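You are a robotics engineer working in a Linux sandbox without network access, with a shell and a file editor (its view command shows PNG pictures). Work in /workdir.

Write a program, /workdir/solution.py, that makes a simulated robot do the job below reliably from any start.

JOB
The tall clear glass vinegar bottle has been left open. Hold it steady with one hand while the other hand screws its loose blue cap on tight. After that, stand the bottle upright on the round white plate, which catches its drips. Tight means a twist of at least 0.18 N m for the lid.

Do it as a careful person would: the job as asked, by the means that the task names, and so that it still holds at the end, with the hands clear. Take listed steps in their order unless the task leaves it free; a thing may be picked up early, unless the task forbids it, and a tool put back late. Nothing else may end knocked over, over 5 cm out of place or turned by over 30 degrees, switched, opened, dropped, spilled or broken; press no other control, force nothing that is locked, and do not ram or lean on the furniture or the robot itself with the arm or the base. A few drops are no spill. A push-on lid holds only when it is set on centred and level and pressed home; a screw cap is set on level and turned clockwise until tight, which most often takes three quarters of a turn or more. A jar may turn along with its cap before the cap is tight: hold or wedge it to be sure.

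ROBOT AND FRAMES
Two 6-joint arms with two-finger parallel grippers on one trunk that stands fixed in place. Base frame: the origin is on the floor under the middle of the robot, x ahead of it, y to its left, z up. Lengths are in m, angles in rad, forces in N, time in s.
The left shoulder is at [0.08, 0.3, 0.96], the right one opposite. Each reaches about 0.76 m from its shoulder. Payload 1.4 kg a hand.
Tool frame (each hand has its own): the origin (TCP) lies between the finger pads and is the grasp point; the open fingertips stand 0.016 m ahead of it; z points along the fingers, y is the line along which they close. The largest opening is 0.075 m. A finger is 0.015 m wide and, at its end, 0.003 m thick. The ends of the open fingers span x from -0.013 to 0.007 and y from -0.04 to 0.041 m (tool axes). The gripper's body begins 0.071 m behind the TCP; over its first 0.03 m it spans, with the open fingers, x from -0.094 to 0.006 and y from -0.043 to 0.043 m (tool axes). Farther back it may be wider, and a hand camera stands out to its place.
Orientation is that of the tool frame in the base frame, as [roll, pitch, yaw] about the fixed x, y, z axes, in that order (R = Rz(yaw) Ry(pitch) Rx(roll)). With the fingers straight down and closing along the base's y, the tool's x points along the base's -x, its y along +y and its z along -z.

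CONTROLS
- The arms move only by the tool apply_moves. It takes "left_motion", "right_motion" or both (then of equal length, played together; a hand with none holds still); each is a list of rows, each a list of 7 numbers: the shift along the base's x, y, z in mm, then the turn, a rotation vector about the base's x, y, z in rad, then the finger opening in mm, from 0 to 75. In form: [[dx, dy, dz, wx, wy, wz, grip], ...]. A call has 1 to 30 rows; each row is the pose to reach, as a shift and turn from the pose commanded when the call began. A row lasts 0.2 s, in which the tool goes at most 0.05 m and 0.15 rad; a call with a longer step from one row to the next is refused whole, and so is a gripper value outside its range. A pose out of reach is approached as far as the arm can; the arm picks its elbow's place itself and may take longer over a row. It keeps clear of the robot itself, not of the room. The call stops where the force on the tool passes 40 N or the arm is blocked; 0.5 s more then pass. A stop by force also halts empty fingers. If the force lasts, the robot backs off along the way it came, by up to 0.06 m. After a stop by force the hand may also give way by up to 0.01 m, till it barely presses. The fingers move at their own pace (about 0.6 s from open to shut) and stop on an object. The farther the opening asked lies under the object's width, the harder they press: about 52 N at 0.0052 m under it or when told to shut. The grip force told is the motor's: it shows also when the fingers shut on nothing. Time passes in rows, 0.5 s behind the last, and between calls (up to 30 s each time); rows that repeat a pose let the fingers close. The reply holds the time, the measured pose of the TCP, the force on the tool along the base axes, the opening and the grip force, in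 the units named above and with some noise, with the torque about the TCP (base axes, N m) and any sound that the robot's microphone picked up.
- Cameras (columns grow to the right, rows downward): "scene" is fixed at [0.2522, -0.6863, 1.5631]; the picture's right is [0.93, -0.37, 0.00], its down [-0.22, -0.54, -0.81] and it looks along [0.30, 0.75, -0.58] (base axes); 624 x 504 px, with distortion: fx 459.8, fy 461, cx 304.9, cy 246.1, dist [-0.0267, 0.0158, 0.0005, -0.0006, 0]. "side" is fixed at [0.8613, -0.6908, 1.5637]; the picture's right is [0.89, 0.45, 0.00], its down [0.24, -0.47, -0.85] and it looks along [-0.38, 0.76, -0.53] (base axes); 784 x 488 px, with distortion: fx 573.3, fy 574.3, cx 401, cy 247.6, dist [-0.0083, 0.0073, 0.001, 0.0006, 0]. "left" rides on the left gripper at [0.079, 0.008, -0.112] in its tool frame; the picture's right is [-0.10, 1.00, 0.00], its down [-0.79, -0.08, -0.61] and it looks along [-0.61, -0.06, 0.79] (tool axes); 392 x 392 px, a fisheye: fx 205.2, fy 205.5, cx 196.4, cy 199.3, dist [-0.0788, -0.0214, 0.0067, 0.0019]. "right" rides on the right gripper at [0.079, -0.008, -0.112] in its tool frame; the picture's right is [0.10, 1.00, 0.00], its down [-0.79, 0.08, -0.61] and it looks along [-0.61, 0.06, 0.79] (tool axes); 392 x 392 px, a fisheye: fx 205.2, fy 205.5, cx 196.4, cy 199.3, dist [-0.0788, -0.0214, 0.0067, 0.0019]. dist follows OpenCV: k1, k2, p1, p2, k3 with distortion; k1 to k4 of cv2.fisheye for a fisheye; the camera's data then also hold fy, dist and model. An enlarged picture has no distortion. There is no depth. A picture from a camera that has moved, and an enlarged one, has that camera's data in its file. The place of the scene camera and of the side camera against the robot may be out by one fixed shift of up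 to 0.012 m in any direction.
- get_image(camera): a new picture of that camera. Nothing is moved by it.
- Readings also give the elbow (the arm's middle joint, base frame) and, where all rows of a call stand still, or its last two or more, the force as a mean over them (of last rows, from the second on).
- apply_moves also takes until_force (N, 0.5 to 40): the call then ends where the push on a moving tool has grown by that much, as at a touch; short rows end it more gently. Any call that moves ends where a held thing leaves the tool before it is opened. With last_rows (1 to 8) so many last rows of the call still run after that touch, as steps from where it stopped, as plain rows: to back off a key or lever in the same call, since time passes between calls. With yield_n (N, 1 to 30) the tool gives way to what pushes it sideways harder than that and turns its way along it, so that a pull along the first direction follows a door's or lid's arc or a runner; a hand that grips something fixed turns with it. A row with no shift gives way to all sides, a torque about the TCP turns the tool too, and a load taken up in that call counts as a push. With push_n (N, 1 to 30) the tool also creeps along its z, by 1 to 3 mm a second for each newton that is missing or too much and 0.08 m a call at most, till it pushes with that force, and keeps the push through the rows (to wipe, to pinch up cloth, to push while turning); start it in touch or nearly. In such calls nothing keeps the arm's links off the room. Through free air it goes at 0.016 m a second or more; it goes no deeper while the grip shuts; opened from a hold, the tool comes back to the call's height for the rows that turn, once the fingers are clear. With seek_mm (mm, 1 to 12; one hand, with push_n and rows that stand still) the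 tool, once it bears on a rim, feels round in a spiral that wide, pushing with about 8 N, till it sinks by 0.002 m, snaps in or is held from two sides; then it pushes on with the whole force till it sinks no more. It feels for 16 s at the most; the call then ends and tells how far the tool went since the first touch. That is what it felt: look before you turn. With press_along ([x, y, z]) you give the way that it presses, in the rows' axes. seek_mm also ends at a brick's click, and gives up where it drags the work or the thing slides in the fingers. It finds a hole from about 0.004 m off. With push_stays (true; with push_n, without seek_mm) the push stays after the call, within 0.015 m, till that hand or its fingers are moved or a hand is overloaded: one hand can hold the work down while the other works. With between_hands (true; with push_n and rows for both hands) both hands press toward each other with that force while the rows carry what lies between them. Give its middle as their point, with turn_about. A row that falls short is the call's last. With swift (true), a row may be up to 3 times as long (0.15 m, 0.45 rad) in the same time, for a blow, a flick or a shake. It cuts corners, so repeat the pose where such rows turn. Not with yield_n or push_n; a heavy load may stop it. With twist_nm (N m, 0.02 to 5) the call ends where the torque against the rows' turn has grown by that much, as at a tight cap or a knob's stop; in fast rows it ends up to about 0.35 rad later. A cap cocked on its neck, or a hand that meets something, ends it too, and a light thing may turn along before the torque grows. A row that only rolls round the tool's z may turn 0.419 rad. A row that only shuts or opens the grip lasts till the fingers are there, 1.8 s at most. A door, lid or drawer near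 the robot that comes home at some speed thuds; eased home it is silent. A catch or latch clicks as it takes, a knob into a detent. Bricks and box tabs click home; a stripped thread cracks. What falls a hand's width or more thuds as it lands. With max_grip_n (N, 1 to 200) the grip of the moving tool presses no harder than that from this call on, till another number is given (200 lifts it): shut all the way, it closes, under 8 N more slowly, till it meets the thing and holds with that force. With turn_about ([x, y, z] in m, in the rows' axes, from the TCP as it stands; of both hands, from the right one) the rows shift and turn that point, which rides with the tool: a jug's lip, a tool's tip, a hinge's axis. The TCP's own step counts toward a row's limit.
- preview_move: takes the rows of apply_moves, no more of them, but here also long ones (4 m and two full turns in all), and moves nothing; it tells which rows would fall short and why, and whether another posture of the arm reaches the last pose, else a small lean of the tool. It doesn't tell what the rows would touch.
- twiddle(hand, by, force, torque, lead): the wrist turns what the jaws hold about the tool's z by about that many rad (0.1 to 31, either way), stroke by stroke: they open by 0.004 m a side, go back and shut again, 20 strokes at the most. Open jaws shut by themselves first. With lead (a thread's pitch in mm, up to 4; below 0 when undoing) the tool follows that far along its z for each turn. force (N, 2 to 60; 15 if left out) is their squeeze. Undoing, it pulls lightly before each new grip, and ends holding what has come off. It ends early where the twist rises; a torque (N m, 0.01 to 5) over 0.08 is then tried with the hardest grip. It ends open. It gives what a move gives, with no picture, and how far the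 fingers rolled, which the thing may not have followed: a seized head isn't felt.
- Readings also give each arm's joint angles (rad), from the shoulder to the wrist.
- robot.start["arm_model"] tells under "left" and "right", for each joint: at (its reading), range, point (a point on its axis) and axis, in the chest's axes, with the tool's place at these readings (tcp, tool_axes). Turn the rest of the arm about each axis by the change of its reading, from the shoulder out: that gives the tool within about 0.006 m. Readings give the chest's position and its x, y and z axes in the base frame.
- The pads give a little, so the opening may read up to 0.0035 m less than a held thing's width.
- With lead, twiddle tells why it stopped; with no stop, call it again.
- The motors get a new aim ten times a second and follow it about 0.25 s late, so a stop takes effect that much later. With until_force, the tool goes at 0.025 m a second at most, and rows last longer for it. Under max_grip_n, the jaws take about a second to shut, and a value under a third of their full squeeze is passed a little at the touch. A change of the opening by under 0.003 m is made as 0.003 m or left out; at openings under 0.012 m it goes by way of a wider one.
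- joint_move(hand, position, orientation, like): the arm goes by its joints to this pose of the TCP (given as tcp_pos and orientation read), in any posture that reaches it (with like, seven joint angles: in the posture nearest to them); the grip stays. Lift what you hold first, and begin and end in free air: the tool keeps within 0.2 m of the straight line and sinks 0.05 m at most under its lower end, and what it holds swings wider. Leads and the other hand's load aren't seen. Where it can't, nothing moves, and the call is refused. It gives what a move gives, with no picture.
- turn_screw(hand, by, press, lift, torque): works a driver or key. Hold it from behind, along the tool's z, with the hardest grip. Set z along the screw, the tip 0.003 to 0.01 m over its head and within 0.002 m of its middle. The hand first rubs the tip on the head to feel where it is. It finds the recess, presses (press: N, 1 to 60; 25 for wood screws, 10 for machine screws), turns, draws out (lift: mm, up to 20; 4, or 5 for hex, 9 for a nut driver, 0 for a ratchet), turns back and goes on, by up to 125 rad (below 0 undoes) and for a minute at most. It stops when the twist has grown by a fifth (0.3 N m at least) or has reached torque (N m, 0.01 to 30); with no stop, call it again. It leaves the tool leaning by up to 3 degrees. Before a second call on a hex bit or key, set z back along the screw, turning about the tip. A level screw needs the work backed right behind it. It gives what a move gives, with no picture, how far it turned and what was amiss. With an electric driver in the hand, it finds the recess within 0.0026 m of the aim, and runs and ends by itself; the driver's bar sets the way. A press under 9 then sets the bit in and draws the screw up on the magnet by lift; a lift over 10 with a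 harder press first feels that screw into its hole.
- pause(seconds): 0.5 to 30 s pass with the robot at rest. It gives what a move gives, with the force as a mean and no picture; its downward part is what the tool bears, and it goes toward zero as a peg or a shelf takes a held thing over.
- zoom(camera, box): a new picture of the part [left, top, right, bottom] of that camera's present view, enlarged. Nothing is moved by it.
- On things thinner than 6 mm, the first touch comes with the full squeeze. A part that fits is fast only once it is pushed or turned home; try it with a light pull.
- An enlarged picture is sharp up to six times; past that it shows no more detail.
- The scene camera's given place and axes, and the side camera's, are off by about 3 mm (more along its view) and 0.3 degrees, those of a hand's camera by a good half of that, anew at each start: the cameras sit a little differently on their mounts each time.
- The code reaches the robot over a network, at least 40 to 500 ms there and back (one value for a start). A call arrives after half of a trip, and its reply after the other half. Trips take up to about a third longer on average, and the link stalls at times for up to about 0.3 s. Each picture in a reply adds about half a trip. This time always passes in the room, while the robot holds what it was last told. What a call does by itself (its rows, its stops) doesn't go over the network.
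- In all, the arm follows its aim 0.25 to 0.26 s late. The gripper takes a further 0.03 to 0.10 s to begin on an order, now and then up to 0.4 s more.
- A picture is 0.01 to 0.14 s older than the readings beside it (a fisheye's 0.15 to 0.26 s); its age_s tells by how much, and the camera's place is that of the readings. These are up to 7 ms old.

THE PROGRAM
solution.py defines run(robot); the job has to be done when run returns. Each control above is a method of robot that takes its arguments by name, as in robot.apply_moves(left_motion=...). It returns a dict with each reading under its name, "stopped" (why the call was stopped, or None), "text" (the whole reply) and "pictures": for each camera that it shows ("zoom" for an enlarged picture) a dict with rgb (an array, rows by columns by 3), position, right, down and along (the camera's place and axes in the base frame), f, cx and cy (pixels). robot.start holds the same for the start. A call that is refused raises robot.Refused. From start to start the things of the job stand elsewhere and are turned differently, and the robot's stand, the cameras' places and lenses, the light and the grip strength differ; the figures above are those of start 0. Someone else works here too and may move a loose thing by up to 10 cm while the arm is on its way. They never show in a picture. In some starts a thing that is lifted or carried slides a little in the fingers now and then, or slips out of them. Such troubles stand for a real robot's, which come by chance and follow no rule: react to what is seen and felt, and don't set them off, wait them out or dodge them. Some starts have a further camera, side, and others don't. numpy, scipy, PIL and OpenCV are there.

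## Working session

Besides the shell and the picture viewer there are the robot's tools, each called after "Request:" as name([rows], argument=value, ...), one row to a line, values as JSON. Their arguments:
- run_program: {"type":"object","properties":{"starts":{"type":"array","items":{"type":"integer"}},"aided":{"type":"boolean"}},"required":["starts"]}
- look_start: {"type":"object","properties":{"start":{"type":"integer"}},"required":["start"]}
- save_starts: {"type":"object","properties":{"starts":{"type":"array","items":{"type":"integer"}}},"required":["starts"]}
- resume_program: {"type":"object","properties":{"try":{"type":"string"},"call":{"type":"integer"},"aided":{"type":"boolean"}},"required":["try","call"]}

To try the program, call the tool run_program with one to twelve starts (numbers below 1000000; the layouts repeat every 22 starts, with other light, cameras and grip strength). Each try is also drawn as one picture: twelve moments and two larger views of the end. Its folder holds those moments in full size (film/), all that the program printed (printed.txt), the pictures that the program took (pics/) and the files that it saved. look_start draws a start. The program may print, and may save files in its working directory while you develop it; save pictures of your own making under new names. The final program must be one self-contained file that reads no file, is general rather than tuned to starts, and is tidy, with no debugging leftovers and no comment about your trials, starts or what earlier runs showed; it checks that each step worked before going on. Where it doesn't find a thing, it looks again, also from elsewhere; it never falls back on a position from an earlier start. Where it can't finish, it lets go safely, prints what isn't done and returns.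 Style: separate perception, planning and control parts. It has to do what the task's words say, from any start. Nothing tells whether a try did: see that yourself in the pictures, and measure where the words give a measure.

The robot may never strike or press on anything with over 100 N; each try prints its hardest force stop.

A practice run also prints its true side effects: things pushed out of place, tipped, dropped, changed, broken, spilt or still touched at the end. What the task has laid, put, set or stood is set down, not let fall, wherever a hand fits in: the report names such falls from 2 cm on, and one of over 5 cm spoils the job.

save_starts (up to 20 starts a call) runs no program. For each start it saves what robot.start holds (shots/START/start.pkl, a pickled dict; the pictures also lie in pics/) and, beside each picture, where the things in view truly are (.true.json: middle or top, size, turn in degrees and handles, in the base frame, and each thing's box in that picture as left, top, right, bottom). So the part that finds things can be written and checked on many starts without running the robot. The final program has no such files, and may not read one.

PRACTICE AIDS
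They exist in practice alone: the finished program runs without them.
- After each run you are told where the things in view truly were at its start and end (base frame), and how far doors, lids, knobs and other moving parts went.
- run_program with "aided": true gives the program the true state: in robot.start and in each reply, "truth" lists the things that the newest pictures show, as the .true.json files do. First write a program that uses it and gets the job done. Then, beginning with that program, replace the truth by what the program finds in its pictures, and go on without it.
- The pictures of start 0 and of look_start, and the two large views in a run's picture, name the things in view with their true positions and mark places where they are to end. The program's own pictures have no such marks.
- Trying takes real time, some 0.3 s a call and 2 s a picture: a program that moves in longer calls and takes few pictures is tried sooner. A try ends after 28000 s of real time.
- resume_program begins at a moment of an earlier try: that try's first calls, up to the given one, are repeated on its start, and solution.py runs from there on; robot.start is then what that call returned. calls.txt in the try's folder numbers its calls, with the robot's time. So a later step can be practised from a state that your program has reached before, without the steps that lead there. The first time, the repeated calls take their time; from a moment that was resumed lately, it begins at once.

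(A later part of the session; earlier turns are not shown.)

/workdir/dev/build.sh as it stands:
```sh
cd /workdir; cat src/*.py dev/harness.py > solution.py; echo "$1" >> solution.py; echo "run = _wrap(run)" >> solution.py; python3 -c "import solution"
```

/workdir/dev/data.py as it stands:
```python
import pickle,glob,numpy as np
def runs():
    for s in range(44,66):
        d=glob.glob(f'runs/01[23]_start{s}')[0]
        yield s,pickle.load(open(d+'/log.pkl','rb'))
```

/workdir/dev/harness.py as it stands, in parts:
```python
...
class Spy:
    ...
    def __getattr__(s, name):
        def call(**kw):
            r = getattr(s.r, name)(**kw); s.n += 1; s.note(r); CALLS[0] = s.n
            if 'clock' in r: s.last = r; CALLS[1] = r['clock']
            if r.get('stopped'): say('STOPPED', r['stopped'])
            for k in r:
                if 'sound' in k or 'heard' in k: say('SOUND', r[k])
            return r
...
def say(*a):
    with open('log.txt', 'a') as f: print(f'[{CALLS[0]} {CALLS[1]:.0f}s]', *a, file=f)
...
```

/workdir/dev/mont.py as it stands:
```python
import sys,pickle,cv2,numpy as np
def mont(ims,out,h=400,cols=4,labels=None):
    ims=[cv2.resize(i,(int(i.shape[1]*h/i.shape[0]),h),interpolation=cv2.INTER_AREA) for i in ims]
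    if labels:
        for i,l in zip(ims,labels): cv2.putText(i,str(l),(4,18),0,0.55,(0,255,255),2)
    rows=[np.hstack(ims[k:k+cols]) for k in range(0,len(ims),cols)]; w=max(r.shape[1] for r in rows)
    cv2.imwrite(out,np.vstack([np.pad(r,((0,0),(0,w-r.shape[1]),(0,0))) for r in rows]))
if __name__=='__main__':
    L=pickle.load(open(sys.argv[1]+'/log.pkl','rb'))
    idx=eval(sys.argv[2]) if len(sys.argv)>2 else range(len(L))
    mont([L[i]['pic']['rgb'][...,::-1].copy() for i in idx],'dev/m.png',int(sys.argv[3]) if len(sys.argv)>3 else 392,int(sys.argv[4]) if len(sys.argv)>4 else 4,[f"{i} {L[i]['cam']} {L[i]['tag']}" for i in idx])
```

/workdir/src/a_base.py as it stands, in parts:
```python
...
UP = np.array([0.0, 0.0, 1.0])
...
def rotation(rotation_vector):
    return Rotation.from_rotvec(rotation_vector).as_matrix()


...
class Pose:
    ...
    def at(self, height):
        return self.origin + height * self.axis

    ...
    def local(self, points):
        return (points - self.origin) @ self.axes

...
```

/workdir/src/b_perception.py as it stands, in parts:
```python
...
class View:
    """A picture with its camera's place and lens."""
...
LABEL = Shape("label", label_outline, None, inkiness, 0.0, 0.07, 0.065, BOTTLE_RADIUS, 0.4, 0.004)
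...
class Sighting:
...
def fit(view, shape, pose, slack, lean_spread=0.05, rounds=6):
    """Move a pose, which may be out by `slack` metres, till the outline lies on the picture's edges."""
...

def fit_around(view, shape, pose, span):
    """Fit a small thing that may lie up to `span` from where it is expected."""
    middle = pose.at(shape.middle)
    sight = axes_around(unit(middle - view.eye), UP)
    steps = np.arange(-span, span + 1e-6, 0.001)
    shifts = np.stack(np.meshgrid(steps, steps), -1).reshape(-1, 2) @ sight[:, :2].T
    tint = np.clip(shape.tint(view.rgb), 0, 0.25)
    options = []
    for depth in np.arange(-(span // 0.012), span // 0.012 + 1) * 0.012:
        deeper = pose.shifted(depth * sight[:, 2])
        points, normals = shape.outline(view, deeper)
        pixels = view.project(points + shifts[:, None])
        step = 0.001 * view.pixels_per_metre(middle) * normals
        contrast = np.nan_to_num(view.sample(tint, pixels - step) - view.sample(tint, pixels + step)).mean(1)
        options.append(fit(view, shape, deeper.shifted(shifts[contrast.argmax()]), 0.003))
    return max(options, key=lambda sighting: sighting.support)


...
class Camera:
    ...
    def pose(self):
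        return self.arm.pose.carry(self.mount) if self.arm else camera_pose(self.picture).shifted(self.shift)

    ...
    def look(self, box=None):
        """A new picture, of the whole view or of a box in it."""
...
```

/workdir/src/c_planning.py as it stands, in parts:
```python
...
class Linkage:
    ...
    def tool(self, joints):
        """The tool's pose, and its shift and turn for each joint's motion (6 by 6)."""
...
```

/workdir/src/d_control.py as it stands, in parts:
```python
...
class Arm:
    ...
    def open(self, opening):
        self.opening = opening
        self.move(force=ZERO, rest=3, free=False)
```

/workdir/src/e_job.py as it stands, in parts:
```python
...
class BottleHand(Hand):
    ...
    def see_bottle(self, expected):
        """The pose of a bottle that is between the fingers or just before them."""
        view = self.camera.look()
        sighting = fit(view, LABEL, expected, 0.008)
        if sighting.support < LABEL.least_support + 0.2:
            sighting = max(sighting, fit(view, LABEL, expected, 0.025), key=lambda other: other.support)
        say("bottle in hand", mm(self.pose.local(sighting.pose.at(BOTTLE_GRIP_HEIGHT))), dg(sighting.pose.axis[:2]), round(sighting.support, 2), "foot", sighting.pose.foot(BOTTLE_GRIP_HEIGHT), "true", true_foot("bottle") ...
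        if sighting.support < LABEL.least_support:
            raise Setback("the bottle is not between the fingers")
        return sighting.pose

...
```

Request:
run_program(starts=[1,72,73,74,75,77,78,79], aided=true)

```text
start 1: the program ran to its end; ended at 224 s after 187 calls; force stops 0; side effects: none; picture: runs/020_start1/film.png
truly, at the start (base frame, m): vinegar bottle middle [0.685, -0.051, 1.026], turned 15.0 degrees; side plate middle [0.689, 0.167, 0.92], turned 27.0 degrees; lid middle [0.69, -0.18, 0.919], turned -90.0 degrees
truly, at the end (base frame, m): vinegar bottle middle [0.693, 0.157, 1.033], turned 4.0 degrees; side plate middle [0.689, 0.167, 0.92], turned 27.0 degrees; lid middle [0.693, 0.157, 1.144], turned 56.0 degrees
truly, parts that move: right hot plate heat dial turns from 210 (shut) to 0 (open) degrees: 210 at the start, 210 to 210 on the way, 210 at the end; left hot plate heat dial turns from 210 (shut) to 0 (open) degrees: 210 at the start, 210 to 210 on the way, 210 at the end
Done: the cap is tight and the bottle stands on the plate.

start 72: the program ran to its end; ended at 288 s after 244 calls; force stops 0; side effects: none; picture: runs/020_start72/film.png
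truly, at the start (base frame, m): vinegar bottle middle [0.65, -0.084, 1.026], turned 48.0 degrees; side plate middle [0.689, 0.128, 0.92], turned -177.0 degrees; lid middle [0.69, -0.18, 0.919], turned -90.0 degrees
truly, at the end (base frame, m): vinegar bottle middle [0.684, 0.134, 1.033], turned 49.0 degrees; side plate middle [0.689, 0.128, 0.92], turned -177.0 degrees; lid middle [0.684, 0.134, 1.144], turned 65.0 degrees
truly, parts that move: right hot plate heat dial turns from 210 (shut) to 0 (open) degrees: 210 at the start, 210 to 210 on the way, 210 at the end; left hot plate heat dial turns from 210 (shut) to 0 (open) degrees: 210 at the start, 210 to 210 on the way, 210 at the end
Setback: the left hand stopped in row 8 (left hand): the held thing left the tool; the commanded pose is now the measured one.
Setback: the left hand stopped in row 8 (left hand): the held thing left the tool; the commanded pose is now the measured one.
Done: the cap is tight and the bottle stands on the plate.

start 73: the program ran to its end; ended at 188 s after 161 calls; force stops 0; side effects: none; picture: runs/020_start73/film.png
truly, at the start (base frame, m): vinegar bottle middle [0.635, -0.072, 1.026], turned -110.0 degrees; side plate middle [0.678, 0.232, 0.92], turned 5.0 degrees; lid middle [0.64, -0.23, 0.919], turned -90.0 degrees; sink plug middle [0.84, -0.25, 0.924], turned -90.0 degrees
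truly, at the end (base frame, m): vinegar bottle middle [0.677, 0.224, 1.033], turned -110.0 degrees; side plate middle [0.678, 0.232, 0.92], turned 5.0 degrees; lid middle [0.677, 0.224, 1.144], turned 55.0 degrees
truly, parts that move: right hot plate heat dial turns from 210 (shut) to 0 (open) degrees: 210 at the start, 210 to 210 on the way, 210 at the end; left hot plate heat dial turns from 210 (shut) to 0 (open) degrees: 210 at the start, 210 to 210 on the way, 210 at the end
Done: the cap is tight and the bottle stands on the plate.

start 74: the program ran to its end; ended at 235 s after 182 calls; force stops 0; side effects: none; picture: runs/020_start74/film.png
truly, at the start (base frame, m): vinegar bottle middle [0.621, -0.055, 1.026], turned 164.0 degrees; side plate middle [0.619, 0.154, 0.92], turned -23.0 degrees; lid middle [0.64, -0.13, 0.919], turned -90.0 degrees; pan cupboard door middle [0.565, 0.129, 0.51], turned to 0.0 degrees (shut 0.0, open 108.0)
truly, at the end (base frame, m): vinegar bottle middle [0.619, 0.155, 1.033], turned 159.0 degrees; side plate middle [0.619, 0.154, 0.92], turned -23.0 degrees; lid middle [0.619, 0.155, 1.144], turned 61.0 degrees
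truly, parts that move: pan cupboard door turns from 0 (shut) to 108 (open) degrees: 0 at the start, 0 to 0 on the way, 0 at the end; right hot plate heat dial turns from 210 (shut) to 0 (open) degrees: 210 at the start, 210 to 210 on the way, 210 at the end; left hot plate heat dial turns from 210 (shut) to 0 (open) degrees: 210 at the start, 210 to 210 on the way, 210 at the end
Done: the cap is tight and the bottle stands on the plate.

start 75: the program ran to its end; ended at 214 s after 174 calls; force stops 0; side effects: none; picture: runs/020_start75/film.png
truly, at the start (base frame, m): vinegar bottle middle [0.624, -0.102, 1.026], turned 12.0 degrees; side plate middle [0.678, 0.186, 0.92], turned -159.0 degrees; lid middle [0.69, -0.18, 0.919], turned -90.0 degrees
truly, at the end (base frame, m): vinegar bottle middle [0.674, 0.182, 1.033], turned 12.0 degrees; side plate middle [0.678, 0.186, 0.92], turned -159.0 degrees; lid middle [0.674, 0.182, 1.144], turned 62.0 degrees
truly, parts that move: right hot plate heat dial turns from 210 (shut) to 0 (open) degrees: 210 at the start, 210 to 210 on the way, 210 at the end; left hot plate heat dial turns from 210 (shut) to 0 (open) degrees: 210 at the start, 210 to 210 on the way, 210 at the end
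Done: the cap is tight and the bottle stands on the plate.

start 77: the program ran to its end; ended at 287 s after 196 calls; force stops 0; side effects: none; picture: runs/020_start77/film.png
truly, at the start (base frame, m): vinegar bottle middle [0.655, -0.024, 1.026], turned -34.0 degrees; side plate middle [0.618, 0.216, 0.92], turned 166.0 degrees; lid middle [0.64, -0.18, 0.919], turned -90.0 degrees
truly, at the end (base frame, m): vinegar bottle middle [0.618, 0.218, 1.033], turned -30.0 degrees; side plate middle [0.618, 0.216, 0.92], turned 166.0 degrees; lid middle [0.618, 0.218, 1.144], turned 68.0 degrees
truly, parts that move: right hot plate heat dial turns from 210 (shut) to 0 (open) degrees: 210 at the start, 210 to 210 on the way, 210 at the end; left hot plate heat dial turns from 210 (shut) to 0 (open) degrees: 210 at the start, 210 to 210 on the way, 210 at the end
Setback: the left hand stopped in row 9 (left hand): the held thing left the tool; the commanded pose is now the measured one.
Done: the cap is tight and the bottle stands on the plate.

start 78: the program ran to its end; ended at 292 s after 189 calls; force stops 0; side effects: none; picture: runs/020_start78/film.png
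truly, at the start (base frame, m): vinegar bottle middle [0.629, -0.02, 1.026], turned -119.0 degrees; side plate middle [0.645, 0.31, 0.92], turned -106.0 degrees; lid middle [0.64, -0.13, 0.919], turned -90.0 degrees; pan cupboard door middle [0.565, 0.129, 0.51], turned to 0.0 degrees (shut 0.0, open 108.0)
truly, at the end (base frame, m): vinegar bottle middle [0.644, 0.304, 1.033], turned -110.0 degrees; side plate middle [0.645, 0.31, 0.92], turned -105.0 degrees; lid middle [0.644, 0.304, 1.144], turned 74.0 degrees
truly, parts that move: pan cupboard door turns from 0 (shut) to 108 (open) degrees: 0 at the start, 0 to 0 on the way, 0 at the end; right hot plate heat dial turns from 210 (shut) to 0 (open) degrees: 210 at the start, 210 to 210 on the way, 210 at the end; left hot plate heat dial turns from 210 (shut) to 0 (open) degrees: 210 at the start, 210 to 210 on the way, 210 at the end
Done: the cap is tight and the bottle stands on the plate.

start 79: the program ran to its end; ended at 192 s after 170 calls; force stops 0; side effects: none; picture: runs/020_start79/film.png
truly, at the start (base frame, m): vinegar bottle middle [0.596, -0.078, 1.026], turned -115.0 degrees; side plate middle [0.57, 0.206, 0.92], turned -74.0 degrees; lid middle [0.59, -0.23, 0.919], turned -90.0 degrees; sink plug middle [0.79, -0.25, 0.924], turned -90.0 degrees; tea towel middle [0.781, 0.37, 0.697], its own corners [[0.626, 0.359, 0.583], [0.921, 0.359, 0.576], [0.928, 0.379, 0.593], [0.634, 0.379, 0.588]], 6% lying open
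truly, at the end (base frame, m): vinegar bottle middle [0.571, 0.201, 1.033], turned -106.0 degrees; side plate middle [0.57, 0.206, 0.92], turned -74.0 degrees; lid middle [0.571, 0.201, 1.144], turned 75.0 degrees
truly, parts that move: right hot plate heat dial turns from 210 (shut) to 0 (open) degrees: 210 at the start, 210 to 210 on the way, 210 at the end; left hot plate heat dial turns from 210 (shut) to 0 (open) degrees: 210 at the start, 210 to 210 on the way, 210 at the end
Done: the cap is tight and the bottle stands on the plate.
```

```bash
cd /workdir && for s in 72 77; do echo == $s; cut -c1-200 runs/020_start$s/log.txt | grep "^\[" | grep -v "learn misfit\|ring \|capped neck\| in hand \[.*0.03\|pinch\|regrip\|stroke\|cap - mouth\|SETBACK" | sed -n '8,200p'; done
```

```text
== 72
[27 15s] find scene cap NONE
[28 15s] find side cap [ 0.6938 -0.1708  0.9126] lean [0.2 0.2] q 1.00 off [0.7 2.4 2.1] err [3.8 9.2 2.6]
[30 15s] find right cap [ 0.6971 -0.1788  0.9221] lean [-1.9 -1.5] q 1.00 off [ 4.  -5.5 11.5] err [ 7.1  1.2 12.1]
[33 20s] find right cap [ 0.6885 -0.174   0.9133] lean [-1.1 -1.2] q 0.93 off [-4.   0.2  2.5] err [-1.5  6.   3.3]
[36 21s] find right cap [ 0.6894 -0.1743  0.9113] lean [-0.1 -0.3] q 0.79 off [-0.2  0.5  0. ] err [-0.6  5.7  1.3]
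[36 21s] steep 16.0 46.0 [ 0.6263 -0.28    0.9112] bias [-3.7 -1.3  0. ]
[45 34s] find right cap [ 0.6214 -0.2784  0.9115] lean [-1.2 -0.6] q 0.91 off [-4.9  1.6  0.2] err [-0.6  1.6  1.5]
[46 34s] find scene bottle [ 0.6532 -0.0755  0.9112] lean [-0.1 -0.9] q 0.64 off [-1.6  1.   0.6] err [3.2 8.5 1.2]
[48 34s] find scene plate [0.6933 0.1323 0.909 ] lean [-0.5  0.5] q 1.00 off [ 1.  -0.7 -1.6] err [ 4.3  4.3 -1. ]
[50 40s] find left bottle [ 0.6541 -0.0997  0.9109] lean [2.1 2.3] q 0.85 off [  0.5 -23.7   0.3] err [  4.1 -15.7   0.9]
[52 42s] find left bottle [ 0.6592 -0.0932  0.9126] lean [0.5 1.8] q 0.69 off [  0.2 -10.7   2.8] err [ 9.2 -9.2  2.6]
[54 44s] find left bottle [ 0.6598 -0.0864  0.9136] lean [ 0.4 -0.6] q 0.72 off [-0.5 -1.8  4.4] err [ 9.8 -2.4  3.6]
[56 46s] bottle in hand [-2.3 -7.1 30.5] [-0.9 -1. ] 0.57 foot [ 0.6565 -0.0916  0.9123] true [ 0.65  -0.084  0.91 ] 0
[58 48s] bottle in hand [-0.6 -2.5 -4. ] [-0.9 -0.8] 0.46 foot [ 0.6542 -0.0931  0.913 ] true [ 0.65  -0.084  0.91 ] 0
[62 52s] bottle in hand [-1.  -7.5 -5.5] [-0.8 -2.4] 0.52 foot [ 0.6506 -0.0959  0.9152] true [ 0.647 -0.087  0.91 ] 1
[62 52s] clasp -42.0 84.0 0.064 50.5 tilt 84.22051340854097 -1.0155137872460784 bias [  7.6 -11.4   0. ]
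[62 52s] work spot [ 0.6406 -0.095   0.9152] [ 0.6506 -0.0959  0.9152]
[63 52s] bottle in hand [-1.5 -7.3 -6.9] [-0.4 -2.7] 0.49 foot [ 0.6498 -0.0949  0.9157] true [ 0.647 -0.087  0.91 ] 1
[64 55s] carry [-1.1 -1.4 -6.4] 4.0 lead [ 0.6 -2.4 55.4] [ -4.  -10.2  58.6] 9.2
[65 55s] bottle in hand [-2.4 -7.9 -7.3] [ 0.6 -3.1] 0.5 foot [ 0.648  -0.0966  0.9248] true [ 0.645 -0.089  0.916] 1
[66 58s] carry [-0.5 -1.4 -3. ] 4.3 lead [ 1.1 -0.1 56.6] [-3.6 -7.8 59.8] 9.1
[67 58s] bottle in hand [-1.1 -7.4 -7.6] [-1.1 -2.2] 0.48 foot [ 0.6494 -0.0956  0.9259] true [ 0.645 -0.091  0.917] 1
[68 60s] carry [-0.8 -2.7 -2. ] 4.5 lead [ 1.7  1.8 55. ] [-3.3 -5.5 58.1] 8.3
[69 60s] bottle in hand [-1.1 -7.5 -8. ] [-1.5 -1.9] 0.52 foot [ 0.6393 -0.0974  0.9281] true [ 0.636 -0.093  0.92 ] 1
[72 64s] bottle in hand [-2.  -7.5 -7.8] [-0.3 -2.7] 0.5 foot [ 0.6395 -0.0982  0.9158] true [ 0.636 -0.093  0.91 ] 1
[72 64s] down [ 0.2 -0.8  0.6]
[74 66s] bottle in hand [-1.8 -6.2 -6.9] [ 0.1 -2.7] 0.49 foot [ 0.6409 -0.0984  0.9156] true [ 0.638 -0.093  0.91 ] 0
[77 68s] bottle in hand [-0.9 -3.3 -2.7] [ 1.3 -3.2] 0.45 foot [ 0.6397 -0.1009  0.9174] true [ 0.638 -0.093  0.91 ] 0
[81 73s] bottle in hand [ 0.1 -7.1 -2.1] [-0.1 -3.1] 0.51 foot [ 0.6369 -0.1043  0.9164] true [ 0.634 -0.095  0.91 ] 1
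[81 73s] clasp -50 84 0.0644 50.4 tilt 83.93792242534114 -2.3044229734740895 bias [  7.6 -11.4   0. ]
[84 76s] find right cap [ 0.6238 -0.2767  0.9128] lean [ 0.9 -0.1] q 0.80 off [-0.5  3.   1.3] err [1.8 3.3 2.8]
[89 84s] in hand [11.8  1.8 -7.3] 87.6 [2.2 0.6] 0.85 0.0295
[93 92s] in hand [12.2  0.9 -7.7] 90.9 [2.1 4.1] 0.87 0.0295
[96 94s] in hand [12.1  0.8 -7.3] 91.4 [0.6 1.8] 0.85 0.0295
[99 97s] in hand [12.   0.7 -7.3] 91.5 [0.  0.9] 0.84 0.0295
[102 100s] in hand [12.1  1.  -7.9] 91.6 [-1.4  0.4] 0.76 0.0295
[102 100s] RIM
[106 103s] in hand [11.7  0.7 -8.5] 94.5 [1.2 3.6] 0.87 0.0294
[109 106s] in hand [11.9  0.8 -8.5] 93.6 [-0.3  0.5] 0.75 0.0295
[174 202s] find scene cap [ 0.6306 -0.0852  1.1333] lean [-0.1 -0.1] q 0.68 off [4.2 6.3 4.2] err [-0.4  8.8  4.3]
[174 202s] aligned [  0.1 -13.6   0. ] True
[176 202s] find scene plate [0.6934 0.1323 0.9089] lean [-0.6  0.5] q 1.00 off [ 1.1 -0.7 -1.6] err [ 4.4  4.3 -1.1]
[176 202s] plate [0.6924 0.1194 0.9152] [ -58.4 -222.3   -0.1]
[177 202s] bottle in hand [-0.4 -7.5 -3. ] [ 0.6 -3.3] 0.48 foot [ 0.6331 -0.1025  0.9157] true [ 0.631 -0.094  0.91 ] 0
[178 205s] STOPPED stopped in row 8 (left hand): the held thing left the tool; the commanded pose is now the measured one
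[184 217s] find scene bottle [ 0.6289 -0.0866  0.9103] lean [-0.3 -0.9] q 0.62 off [-0.1  6.2 -0.3] err [3.9 7.4 0.3]
[186 221s] find left bottle [ 0.6342 -0.0961  0.9058] lean [0.9 0.2] q 0.67 off [ 5.3  3.8 -5. ] err [ 9.2 -2.1 -4.2]
[188 223s] find left bottle [ 0.6389 -0.0997  0.9107] lean [-1.3  0.3] q 0.72 off [ 7.2 -0.6 -0.2] err [13.9 -5.7  0.7]
[190 225s] find left bottle [ 0.6341 -0.0995  0.9123] lean [-0.3 -0.4] q 0.61 off [ 0.6 -0.1  2.2] err [ 9.1 -5.5  2.3]
[192 227s] bottle in hand [-3.3 -5.3 31.5] [-1.4  0.3] 0.68 foot [ 0.6304 -0.1029  0.9111] true [ 0.625 -0.094  0.91 ] 0
[194 229s] bottle in hand [-0.1 -0.3 -7.1] [-1.4  0.6] 0.7 foot [ 0.629  -0.1004  0.9121] true [ 0.625 -0.094  0.91 ] 0
[196 232s] bottle in hand [-1.1 -1.7 -7.9] [-1.9  0.8] 0.72 foot [ 0.6281 -0.1008  0.9123] true [ 0.624 -0.095  0.91 ] 0
[196 232s] clasp -50.0 84.0 0.0637 49.9 tilt 83.85146572028158 1.8481725188147493 bias [  4.7 -13.9   0. ]
[197 232s] find scene cap [ 0.6224 -0.0865  1.1334] lean [-0.3 -0.2] q 0.69 off [-1.   0.3  4.1] err [-0.6  8.5  4.4]
[197 232s] aligned [  2.6 -10.2   0. ] True
[199 232s] find scene plate [0.6934 0.1323 0.9089] lean [-0.6  0.5] q 1.00 off [ 1.1 -0.8 -1.7] err [ 4.4  4.3 -1.1]
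[199 232s] plate [0.6949 0.1228 0.9123] [ -66.8 -223.6    0. ]
[200 232s] bottle in hand [-1.  -1.8 -7.8] [-2.   0.9] 0.74 foot [ 0.6281 -0.1009  0.9122] true [ 0.624 -0.095  0.91 ] 0
[201 235s] STOPPED stopped in row 8 (left hand): the held thing left the tool; the commanded pose is now the measured one
[207 247s] find scene bottle [ 0.6282 -0.092   0.9065] lean [-0.2 -0.9] q 0.60 off [-0.5 -5.7 -4.1] err [ 7.2  4.  -3.5]
[209 252s] find left bottle [ 0.633  -0.0984  0.9052] lean [-0.6 -0.2] q 0.63 off [ 4.9  0.4 -5.2] err [12.  -2.4 -4.8]
[211 254s] find left bottle [ 0.6324 -0.1037  0.9095] lean [-0.6  0.4] q 0.67 off [ 2.6 -4.4 -0.5] err [11.4 -7.7 -0.5]
[213 256s] find left bottle [ 0.6288 -0.1021  0.9115] lean [ 0.1 -0. ] q 0.57 off [-1.8 -1.2  1.8] err [ 7.8 -6.1  1.5]
[215 259s] bottle in hand [-3.1 -2.7 32.4] [-1.3  0.3] 0.68 foot [ 0.6273 -0.1042  0.9103] true [ 0.621 -0.096  0.91 ] 0
[217 261s] bottle in hand [ 1.1  0.7 -6.3] [-1.3  0.8] 0.7 foot [ 0.6258 -0.1013  0.9114] true [ 0.621 -0.096  0.91 ] 0
[219 263s] bottle in hand [ 1.3 -2.8 -6.1] [-1.5  0.6] 0.75 foot [ 0.6246 -0.103   0.9113] true [ 0.62  -0.097  0.91 ] 0
[219 263s] clasp -50.0 84.0 0.0638 50.0 tilt 83.92015889947884 1.4429510134511503 bias [  3.5 -13.2   0. ]
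[220 263s] find scene cap [ 0.6193 -0.0881  1.1335] lean [-0.2 -0.1] q 0.69 off [-1.7  1.7  4.2] err [-0.7  8.9  4.5]
[220 263s] aligned [  2.1 -10.8   0. ] True
[222 263s] find scene plate [0.6934 0.1323 0.9089] lean [-0.6  0.5] q 1.00 off [ 1.1 -0.7 -1.7] err [ 4.4  4.3 -1.1]
[222 263s] plate [0.6944 0.1222 0.9113] [ -69.8 -225.3    0. ]
[223 263s] bottle in hand [ 1.1 -1.2 -6.9] [-1.1  0.7] 0.7 foot [ 0.6254 -0.1014  0.9115] true [ 0.62  -0.097  0.91 ] 0
[224 267s] carry [-0.  -1.6  0.2] 4.6 lead [-0.8 -0.4 58.4] [-4.  -6.8 62.6] 8.8
[225 267s] bottle in hand [ 1.4 -3.6 -6.2] [-2.   0.7] 0.61 foot [ 0.6239 -0.1051  0.9457] true [ 0.62  -0.099  0.942] 1
[226 272s] carry [0.6 0.2 6.9] 4.5 lead [ 1.5  1.6 42.5] [ 0.7 -5.  46.2] 6.3
[227 272s] bottle in hand [  5.6  -4.4 -11. ] [-3.8  3.9] 0.6 foot [0.6908 0.1255 0.9489] true [0.689 0.128 0.95 ] 1
[228 272s] find scene cap NONE
[229 272s] find side cap NONE
[229 272s] aligned [  2.1 -10.8   0. ] False
[233 272s] find scene plate [0.6928 0.1327 0.91  ] lean [-0.3  0.4] q 0.50 off [ 0.5 -0.3 -0.5] err [3.8 4.7 0. ]
[233 272s] plate [0.6945 0.1222 0.9113] [-3.8  3.3 37.6]
[236 278s] bottle in hand [ 2.2 -1.4 -7.8] [ 0.7 -0.6] 0.77 foot [0.6958 0.1249 0.9165] true [0.69  0.13  0.915] 3
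[236 278s] down [ 5.  -0.6 -0.8]
[238 280s] bottle in hand [  4.6  -3.2 -14.2] [-1.2 -0. ] 0.72 foot [0.6902 0.129  0.9162] true [0.683 0.134 0.916] 1
[242 286s] find scene plate [0.6932 0.1325 0.9092] lean [-0.5  0.5] q 0.88 off [ 0.7 -0.5 -1.3] err [ 4.2  4.5 -0.8]
[243 286s] find scene bottle NONE
[244 286s] find side bottle [0.6871 0.1384 0.9121] lean [-0.6 -0.7] q 0.75 off [-5.2  5.3 -4.5] err [ 3.1  4.4 -3.9]
[244 286s] final bottle [-3.3  9.2  0. ]
== 77
[21 18s] find scene cap [ 0.6359 -0.183   0.9161] lean [-0.2  0. ] q 0.96 off [ 0.5 -2.6  3.1] err [-4.1 -3.   6.1]
[23 18s] find right cap [ 0.6481 -0.1827  0.9224] lean [-1.4  0.4] q 1.00 off [11.9 -1.8  9.3] err [ 8.1 -2.7 12.4]
[26 24s] find right cap [ 0.639  -0.1772  0.9131] lean [-1.4 -0.5] q 0.97 off [1.8 3.5 0. ] err [-1.   2.8  3.1]
[29 26s] find right cap [ 0.6376 -0.1789  0.912 ] lean [-0.1  0. ] q 0.79 off [ 0.5  0.7 -0.4] err [-2.4  1.1  2. ]
[29 26s] steep 16.0 46.0 [ 0.5713 -0.28    0.9121] bias [ 1.3  1.7 -0. ]
[40 44s] find right cap [ 0.5693 -0.2813  0.9122] lean [0.1 0.3] q 0.80 off [-2.  -1.3  0.1] err [-2.7 -2.3  2.2]
[41 44s] find scene bottle [ 0.6502 -0.028   0.9134] lean [-0.   0.8] q 0.90 off [-0.  -0.5  0.4] err [-4.8 -4.   3.4]
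[42 44s] find scene plate [0.6128 0.2169 0.9107] lean [ 0.1 -0.1] q 0.73 off [-1.1  4.1 -2.3] err [-5.2  0.9  0.7]
[44 50s] find left bottle [ 0.6606 -0.0204  0.9201] lean [-1.7 -2.8] q 0.87 off [10.4  7.2  7. ] err [ 5.6  3.6 10.1]
[46 52s] find left bottle [ 0.6539 -0.0248  0.9162] lean [-0.3 -0.9] q 0.84 off [2.1 4.1 1.3] err [-1.1 -0.8  6.2]
[48 55s] find left bottle [ 0.6511 -0.0296  0.9158] lean [-0.1 -0.4] q 0.69 off [-1.2 -1.   0.1] err [-3.9 -5.6  5.8]
[50 57s] bottle in hand [-3.8 -1.  31. ] [-1.6  1.4] 0.9 foot [ 0.6495 -0.0295  0.9161] true [ 0.655 -0.024  0.91 ] 0
[52 60s] bottle in hand [ 0.8 -0.3 -3.7] [-1.6  1.6] 0.85 foot [ 0.6496 -0.0298  0.9157] true [ 0.655 -0.024  0.91 ] 0
[54 63s] clasp -50.0 84.0 0.0634 50.1 tilt 83.95938901526685 2.120433035364087 bias [ 0.6 -2.3  0. ]
[54 63s] work spot [ 0.6036 -0.05    0.916 ] [ 0.6492 -0.0305  0.916 ]
[56 67s] carry [ 0.7  0.1 -4.7] 4.0 lead [ 1.2 -2.7 50.1] [ 3.7 -0.8 52.3] 9.7
[58 69s] carry [ 0.3 -0.8 -2.8] 4.3 lead [ 1.5 -1.5 51.6] [ 4.1  0.4 53.8] 10.0
[60 72s] carry [ 1.6 -0.6 -1.4] 4.4 lead [ 1.2 -2.7 51.3] [ 3.8 -0.7 53.4] 9.8
[61 72s] bottle in hand [ 0.3 -1.4 -3.9] [-1.6  1.6] 0.87 foot [ 0.6052 -0.0508  0.9302] true [ 0.61  -0.045  0.922] 0
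[64 76s] bottle in hand [ 1.  -1.3 -3.6] [-1.5  1.5] 0.87 foot [ 0.6064 -0.0513  0.9159] true [ 0.611 -0.046  0.91 ] 0
[64 76s] down [ 1.1 -0.4 -0. ]
[66 79s] bottle in hand [ 2.8 -1.1 -4. ] [-1.4  1.6] 0.85 foot [ 0.6063 -0.0514  0.9158] true [ 0.611 -0.046  0.91 ] 0
[68 81s] bottle in hand [ 1.5 -1.3 -3.8] [-1.5  1.7] 0.89 foot [ 0.606  -0.0522  0.9158] true [ 0.611 -0.046  0.91 ] 0
[70 84s] bottle in hand [ 1.3 -1.6 -3.8] [-1.5  1.6] 0.86 foot [ 0.606  -0.0519  0.9158] true [ 0.611 -0.047  0.91 ] 0
[70 84s] clasp -50 84 0.0634 50.2 tilt 84.09673116500205 2.1740673888858026 bias [ 0.6 -2.3  0. ]
[73 88s] find right cap [ 0.5691 -0.2791  0.9129] lean [1.8 0.3] q 0.82 off [-1.4  1.3  0.4] err [-2.9 -0.1  2.9]
[78 98s] in hand [11.3 -1.1 -3.3] 84.8 [-0.4  0.3] 0.87 0.0299
[82 106s] in hand [11.2 -1.4 -2.6] 84.7 [-0.3  0.1] 0.91 0.0299
[85 109s] in hand [11.2 -0.9 -2.6] 85.0 [-0.3  0.1] 0.87 0.0299
[88 113s] in hand [11.5 -1.7 -2.3] 84.4 [-0.3 -0.1] 0.77 0.0299
[155 225s] find scene cap [ 0.6056 -0.0534  1.1353] lean [-0.  -0.1] q 0.67 off [ 1.  -2.8  4.8] err [-4.4 -5.4  6.3]
[155 225s] aligned [-0.9 -5.7  0. ] True
[156 225s] find scene plate [0.6127 0.2158 0.9116] lean [ 0.2 -0.1] q 0.53 off [ 0.   1.9 -1.5] err [-5.3 -0.2  1.6]
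[156 225s] plate [0.6116 0.2082 0.916 ] [  -6.5 -261.1   -1.2]
[157 225s] bottle in hand [ 0.5 -1.4 -3.9] [-1.4  1.4] 0.85 foot [ 0.6052 -0.0528  0.9155] true [ 0.61  -0.047  0.91 ] 0
[158 229s] STOPPED stopped in row 9 (left hand): the held thing left the tool; the commanded pose is now the measured one
[164 241s] find scene bottle [ 0.6044 -0.052   0.915 ] lean [-0.1  0.7] q 0.86 off [-0.9 -1.7  1.9] err [-4.6 -5.   5. ]
[166 245s] find left bottle [ 0.6063 -0.0528  0.9173] lean [-0.4  0. ] q 0.74 off [2.6 2.8 1.5] err [-2.7 -5.8  7.3]
[168 248s] find left bottle [ 0.6039 -0.0526  0.9159] lean [ 0.  -0.1] q 0.72 off [-0.1  1.8  0.1] err [-5.1 -5.6  5.9]
[170 250s] find left bottle [ 0.6057 -0.0561  0.9164] lean [-1.5  1.9] q 0.68 off [ 1.8 -2.3  0.5] err [-3.3 -9.1  6.4]
[173 254s] bottle in hand [-1.4 -0.7 31.4] [-1.1  1.2] 0.88 foot [ 0.602  -0.052   0.9141] true [ 0.609 -0.047  0.91 ] 0
[175 256s] bottle in hand [-0.1 -0.6 -2.6] [-1.   1.3] 0.86 foot [ 0.6022 -0.0531  0.9138] true [ 0.609 -0.047  0.91 ] 0
[177 260s] bottle in hand [ 0.3 -1.5 -2.8] [-1.1  1.3] 0.88 foot [ 0.6018 -0.0535  0.9137] true [ 0.609 -0.047  0.91 ] 0
[177 260s] clasp -50.0 84.0 0.0634 50.2 tilt 84.1141975861023 1.673812632414311 bias [-2.4 -2.   0. ]
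[178 260s] find scene cap NONE
[179 260s] find side cap NONE
[179 260s] aligned [-2.4 -2.   0. ] False
[180 260s] find scene plate [0.6142 0.2253 0.9045] lean [ 0.4 -0.4] q 0.54 off [ 1.7 11.3 -8.5] err [-3.8  9.3 -5.5]
[180 260s] plate [0.6111 0.2123 0.9137] [  -9.3 -265.8    0. ]
[181 260s] bottle in hand [ 0.3 -1.4 -2.8] [-1.1  1.2] 0.87 foot [ 0.6018 -0.0535  0.9137] true [ 0.609 -0.047  0.91 ] 0
[182 265s] carry [ 1.  -1.1 -0.6] 4.5 lead [ 0.4 -1.1 51.7] [ 4.2  1.5 56.1] 10.5
[183 265s] bottle in hand [ 0.3 -1.8 -3.1] [-1.7  1.3] 0.88 foot [ 0.6024 -0.0546  0.9476] true [ 0.609 -0.048  0.941] 0
[184 271s] carry [ 0.2  2.6 -1.4] 4.5 lead [ 3.9 -0.4 37.6] [ 7.6  2.8 41.2] 10.3
[185 271s] bottle in hand [ 0.4 -1.6 -2.9] [-1.3  0.9] 0.88 foot [0.6115 0.2149 0.9467] true [0.617 0.219 0.943] 0
[186 271s] find scene cap [0.6112 0.2139 1.1659] lean [ 0.1 -0.2] q 0.68 off [-2.7 -3.   1.2] err [-5.8 -5.1  4.9]
[186 271s] aligned [ 0.2 -1.3  0. ] True
[187 271s] find scene plate [0.6128 0.2166 0.9109] lean [ 0.1 -0.1] q 0.79 off [-0.7  2.3 -2.2] err [-5.2  0.6  0.9]
[187 271s] plate [0.6128 0.2125 0.9137] [-1.2  2.4 33. ]
[190 277s] bottle in hand [ 0.4 -1.5 -2.7] [-1.1  0.8] 0.88 foot [0.6129 0.2152 0.9178] true [0.618 0.219 0.916] 0
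[190 277s] down [ 1.3  0.3 -1.9]
[192 280s] bottle in hand [ 0.7 -2.1 -2.5] [-1.2  0.5] 0.88 foot [0.6129 0.2143 0.9181] true [0.618 0.218 0.916] 0
[195 286s] find scene plate [0.6128 0.2167 0.9109] lean [ 0.1 -0.1] q 0.80 off [ 0.2  2.8 -2.2] err [-5.2  0.7  0.9]
[196 286s] find scene bottle [0.613  0.214  0.9179] lean [-0.1  1.1] q 0.91 off [ 0.4  0.2 -1.1] err [-5.  -4.   1.9]
[196 286s] final bottle [ 0.3 -1.5  0. ]
```

```bash
cd /workdir && python3 - <<'E'
p='dev/harness.py'; s=open(p).read()
s=s.replace('''            if r.get('stopped'): say('STOPPED', r['stopped'])
''','''            if r.get('stopped'): say('STOPPED', r['stopped'], '|', r['left_gripper_width'], r['left_gripper_force'], r['right_gripper_width'], r['right_gripper_force'], r['text'][-200:].replace('\\n', ' / '))
            if name == 'apply_moves':
                side = 'left' if 'left_motion' in kw else 'right'
                with open('moves.txt', 'a') as f: print(s.n, r['clock'], side, len(kw[side + '_motion']), np.round(kw[side + '_motion'][-1], 3), '->', r[side + '_tcp_pos'], r[side + '_joint angles'], r[side + '_ft_force'], r[side + '_gripper_width'], r[side + '_gripper_force'], file=f)
''')
open(p,'w').write(s)
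E
sh dev/build.sh; grep -A12 "178 205s" runs/020_start72/log.txt | cut -c1-200 | head -5; sed -n 176,186p runs/020_start72/calls.txt; ls runs/020_start72/film;  cut -c1-200 runs/020_start72/log.txt | sed -n '/^\[89 84s/,/^\[174 /p' | grep -v "learn misfit\|pinch\|^\[[0-9]* [0-9]*s\] ring"
```

```text
[178 205s] STOPPED stopped in row 8 (left hand): the held thing left the tool; the commanded pose is now the measured one
[178 205s] SETBACK File "solution.py", line 1269, in hover
    self.move(self.placing(foot, heading), self.pivot, self.weight * UP, [risen],
    ~~~~~~~~~^^^^^^^^^^^^^^^^^^^^^^^^^^^^^^^^^^^^^^^^^^^^^^^^^^^^^^^^^^^^^^^^^^^^
              speed=0.07, turning=0.25, ease=True, free=False)
176 202.2 s zoom
177 202.4 s get_image
178 204.9 s apply_moves
179 206.5 s apply_moves
180 207.7 s apply_moves
181 209.3 s apply_moves
182 212.2 s apply_moves
183 216.6 s apply_moves
184 216.7 s zoom
185 221.0 s apply_moves
186 221.1 s get_image
00_0s.png
01_5s.png
02_21s.png
03_46s.png
04_64s.png
05_88s.png
06_105s.png
07_133s.png
08_161s.png
09_202s.png
10_243s.png
11_288s.png
[89 84s] in hand [11.8  1.8 -7.3] 87.6 [2.2 0.6] 0.85 0.0295
[93 92s] in hand [12.2  0.9 -7.7] 90.9 [2.1 4.1] 0.87 0.0295
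[93 92s]   cap - mouth [8.3 1.5 9. ] true [8. 2. 8.] 5 1
[96 94s] in hand [12.1  0.8 -7.3] 91.4 [0.6 1.8] 0.85 0.0295
[96 94s]   cap - mouth [ 0.8  0.1 -0.8] true [ 0.  0. -0.] 1 1
[99 97s] in hand [12.   0.7 -7.3] 91.5 [0.  0.9] 0.84 0.0295
[99 97s]   cap - mouth [0.1 0.4 2. ] true [-1.  1.  3.] 0 1
[102 100s] in hand [12.1  1.  -7.9] 91.6 [-1.4  0.4] 0.76 0.0295
[102 100s]   cap - mouth [-1.   0.7 -1. ] true [-2.  1. -0.] 2 1
[102 100s] RIM
[106 103s] in hand [11.7  0.7 -8.5] 94.5 [1.2 3.6] 0.87 0.0294
[106 103s]   cap - mouth [-0.1 -0.8  4.8] true [-1.  0.  4.] 4 0
[109 106s] in hand [11.9  0.8 -8.5] 93.6 [-0.3  0.5] 0.75 0.0295
[109 106s]   cap - mouth [ -0.3  -0.3 -12.4] true [  0.   0. -11.] 0 0
[115 114s] stroke 48 [0.   0.02 0.02 0.08 0.06 0.08 0.06] 0.1 -0.02 0.0295
[118 118s] capped neck 0.87
[118 118s] regrip [-0.9  0.5 -0.8] 0.002658245567858981 [0.5 0.5] -82.0
[125 129s] stroke 48 [0.   0.09 0.1  0.06 0.09 0.06 0.04] 0.06 -0.02 0.0295
[128 133s] capped neck 0.9
[128 133s] regrip [-0.  -0.6  1.2] 0.0020472736016522337 [0.1 0.5] -130.0
[135 144s] stroke 48 [ 0.   -0.02  0.06  0.08  0.11  0.07  0.03] 0.08 0.02 0.0297
[138 148s] capped neck 0.9
[138 148s] regrip [ 0.6 -0.4  0.4] 0.001627976045681052 [0.2 0.6] -178.0
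[145 159s] stroke 48 [0.   0.02 0.06 0.05 0.14 0.05 0.01] 0.07 0.06 0.0297
[148 164s] capped neck 0.85
[148 164s] regrip [ 0.6 -0.3  1.2] 0.001039239018768038 [ 0.6 -0.1] 134.0
[155 174s] stroke 48 [0.   0.03 0.08 0.08 0.06 0.06 0.04] 0.09 0.01 0.0295
[158 178s] capped neck 0.86
[158 178s] regrip [ 0.3 -1.   1.7] 0.0006915108058499994 [0.2 1. ] 86.0
[167 190s] stroke 34 [0.   0.09 0.22 0.24 0.28 0.3  0.32 0.35 0.65] 0.76 -0.54 0.0295
[170 194s] capped neck 0.86
[170 194s] regrip [ 1.  -0.5  1.2] 0.0005080959236940718 [0.5 1.2] 55.0
[174 202s] find scene cap [ 0.6306 -0.0852  1.1333] lean [-0.1 -0.1] q 0.68 off [4.2 6.3 4.2] err [-0.4  8.8  4.3]
```

Request:
run_program(starts=[72,77], aided=true)

```text
start 72: the program ran to its end; ended at 217 s after 194 calls; force stops 0; side effects: none; picture: runs/021_start72/film.png
truly, at the start (base frame, m): vinegar bottle middle [0.65, -0.084, 1.026], turned 48.0 degrees; side plate middle [0.689, 0.128, 0.92], turned -177.0 degrees; lid middle [0.69, -0.18, 0.919], turned -90.0 degrees
truly, at the end (base frame, m): vinegar bottle middle [0.692, 0.131, 1.033], turned 49.0 degrees; side plate middle [0.689, 0.128, 0.92], turned -177.0 degrees; lid middle [0.692, 0.131, 1.144], turned 64.0 degrees
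truly, parts that move: right hot plate heat dial turns from 210 (shut) to 0 (open) degrees: 210 at the start, 210 to 210 on the way, 210 at the end; left hot plate heat dial turns from 210 (shut) to 0 (open) degrees: 210 at the start, 210 to 210 on the way, 210 at the end
Done: the cap is tight and the bottle stands on the plate.

start 77: the program ran to its end; ended at 243 s after 168 calls; force stops 0; side effects: none; picture: runs/021_start77/film.png
truly, at the start (base frame, m): vinegar bottle middle [0.655, -0.024, 1.026], turned -34.0 degrees; side plate middle [0.618, 0.216, 0.92], turned 166.0 degrees; lid middle [0.64, -0.18, 0.919], turned -90.0 degrees
truly, at the end (base frame, m): vinegar bottle middle [0.618, 0.218, 1.033], turned -29.0 degrees; side plate middle [0.618, 0.216, 0.92], turned 166.0 degrees; lid middle [0.618, 0.218, 1.144], turned 66.0 degrees
truly, parts that move: right hot plate heat dial turns from 210 (shut) to 0 (open) degrees: 210 at the start, 210 to 210 on the way, 210 at the end; left hot plate heat dial turns from 210 (shut) to 0 (open) degrees: 210 at the start, 210 to 210 on the way, 210 at the end
Done: the cap is tight and the bottle stands on the plate.
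```

```bash
cd /workdir && cat > solution.py <<'E'
def run(robot):
    s=robot.start
    print({k:v for k,v in s.items() if k.startswith('left') or k in('stopped','clock')})
    print(s.get('text','')[-400:])
    for c in ('left','scene'):
        r=robot.get_image(camera=c); print([(t['name'],t['centre'],t.get('tilt'),t.get('foot_top_z')) for t in r.get('truth',[]) if t['name'] in('lid','vinegar bottle')])
    r=robot.pause(seconds=1); print({k:v for k,v in r.items() if k.startswith('left')})
E
```

```text
(no output)
```

Request:
resume_program(try="020_start72", call=178, aided=true)

```text
start 72: the program ran to its end; ended at 207 s after 3 calls; force stops 0; side effects: vinegar/cap is still touched; picture: runs/022_start72/film.png
truly, at the start (base frame, m): vinegar bottle middle [0.65, -0.084, 1.026], turned 48.0 degrees; side plate middle [0.689, 0.128, 0.92], turned -177.0 degrees; lid middle [0.69, -0.18, 0.919], turned -90.0 degrees
truly, at the end (base frame, m): vinegar bottle middle [0.624, -0.094, 1.027], turned 40.0 degrees; side plate middle [0.689, 0.128, 0.92], turned -177.0 degrees; lid middle [0.623, -0.094, 1.138], turned 56.0 degrees; dish brush middle [0.875, 0.02, 0.93], turned -86.0 degrees; sink plug middle [0.89, -0.2, 0.924], turned -90.0 degrees; right hot plate heat dial middle [1.008, -0.01, 0.953], turned to 210.0 degrees (shut 210.0, open 0.0)
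truly, parts that move: right hot plate heat dial turns from 210 (shut) to 0 (open) degrees: 210 at the start, 210 to 210 on the way, 210 at the end
{'stopped': 'stopped in row 8 (left hand): the held thing left the tool; the commanded pose is now the measured one', 'clock': 204.9, 'left_tcp_pos': [0.6328, -0.1082, 1.1332], 'left_orientation': [-0.176, 1.515, -1.063], 'left_ft_force': [-3.7, 2.1, 0.0], 'left_moment': [0.05, 0.05, 0.08], 'left_gripper_width': 0.0293, 'left_gripper_force': 50.0, 'left_joint angles': [0.536, 0.85, 0.0, 0.843, -0.182, 1.222, 0.03], 'left_elbow': [0.248, 0.1879, 1.1341], "left joints allow a turn about the tool's z of": [1.92, -1.92]}
right_gripper_force: 0.1
right_joint angles: [-0.23, -0.424, 0.0, 1.943, 0.661, 1.059, -0.302]
right_elbow: [-0.027, -0.2798, 1.2009]
left joints allow a turn about the tool's z of: [1.92, -1.92]
chest position: [0.0, 0.0002, 0.9601]
chest axes: [[1.0, 0.0, 0.0], [0.0, 1.0, 0.0], [0.0, 0.0, 1.0]]
stopped in row 8 (left hand): the held thing left the tool; the commanded pose is now the measured one
[('vinegar bottle', [0.624, -0.094, 1.027], 0, [0.91, 1.143]), ('lid', [0.623, -0.094, 1.138], 0, [1.128, 1.147])]
[('vinegar bottle', [0.624, -0.094, 1.027], 0, [0.91, 1.143]), ('lid', [0.623, -0.094, 1.138], 0, [1.128, 1.147])]
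{'left_tcp_pos': [0.6323, -0.1087, 1.1334], 'left_orientation': [-0.225, 1.515, -1.112], 'left_ft_force': [3.2, -1.6, 2.6], 'left_mean force': [3.65, -2.22, 2.35], 'left_moment': [0.12, 0.17, 0.01], 'left_gripper_width': 0.0291, 'left_gripper_force': 50.1, 'left_joint angles': [0.538, 0.85, 0.0, 0.843, -0.182, 1.222, 0.033], 'left_elbow': [0.248, 0.1879, 1.1341]}
```

```bash
cd /workdir && python3 dev/show.py 420 3 020_start72:54f,58f,62f,196f,227f,236f && echo ok
```

```text
ok
```

View /workdir/dev/m.png

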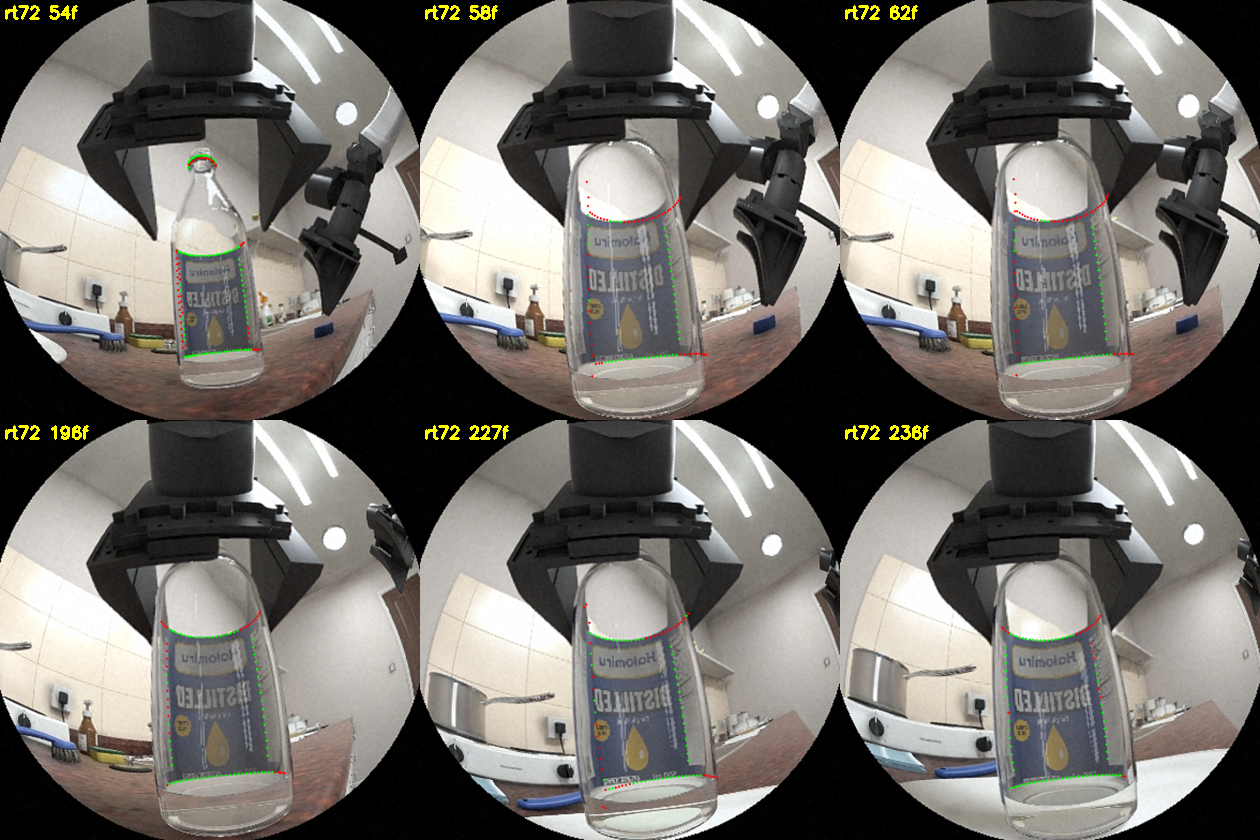

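```bash
cd /workdir && cat >> /tmp/x.py <<'E'
E
python3 - <<'E'
p='/workdir/src/b_perception.py'; s=open(p).read()
s=s.replace('''def fit_around(''','''def fit_label(view, pose):
    """Fit the label of a bottle close to the camera, from several guesses at its turn."""
    best = Sighting(pose, 0.0)
    for slack in (0.008, 0.025):
        for yaw in (0.0, -0.15, 0.15, -0.35, 0.35):
            sighting = fit(view, LABEL, Pose(pose.origin, pose.axes @ rotation(yaw * UP)), slack)
            best = max(best, sighting, key=lambda other: other.support)
            if best.support > 0.8:
                return best
    return best


def fit_around(''')
open(p,'w').write(s)
p='/workdir/src/e_job.py'; s=open(p).read()
s=s.replace('''        view = self.camera.look()
        sighting = fit(view, LABEL, expected, 0.008)
        if sighting.support < LABEL.least_support + 0.2:
            sighting = max(sighting, fit(view, LABEL, expected, 0.025), key=lambda other: other.support)
''','''        sighting = fit_label(self.camera.look(), expected)
''')
open(p,'w').write(s)
E
cat > dev/r4.py <<'E'
from load import *
for d in sorted(glob.glob('/workdir/runs/'+sys.argv[1])):
    L=pickle.load(open(d+'/log.pkl','rb')); out=[]; prev=None; t0=time.time(); n=0
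    for l in L:
        f=[f for f in l['fits'] if f[0]=='label']
        if not f: continue
        v=View(l['pic'],l['gains'],Pose(*l['pose'])); f=max(f,key=lambda f:f[3]); old=Pose(f[1],f[2])
        mount=Pose(*l['mount']); ax=v.pose.axes@mount.axes.T; tool=Pose(v.pose.origin-ax@mount.origin,ax)
        s=fit_label(v,old); n+=1
        y0,y1=(tool.local(p.at(.115))[1]*1000 for p in(old,s.pose))
        if s.support<.75 or abs(y0-y1)>1: out.append(f"{l['n']}:{f[3]:.2f}/{y0:.1f}>{s.support:.2f}/{y1:.1f}")
    print(d[-12:],n,f'{(time.time()-t0)/max(n,1):.2f}s',' '.join(out))
E
cd dev; python3 r4.py '0[12][90]_start*'
```

```text
Traceback (most recent call last):
  File "/workdir/dev/r4.py", line 5, in <module>
    f=[f for f in l['fits'] if f[0]=='label']
                  ~^^^^^^^^
KeyError: 'fits'
```

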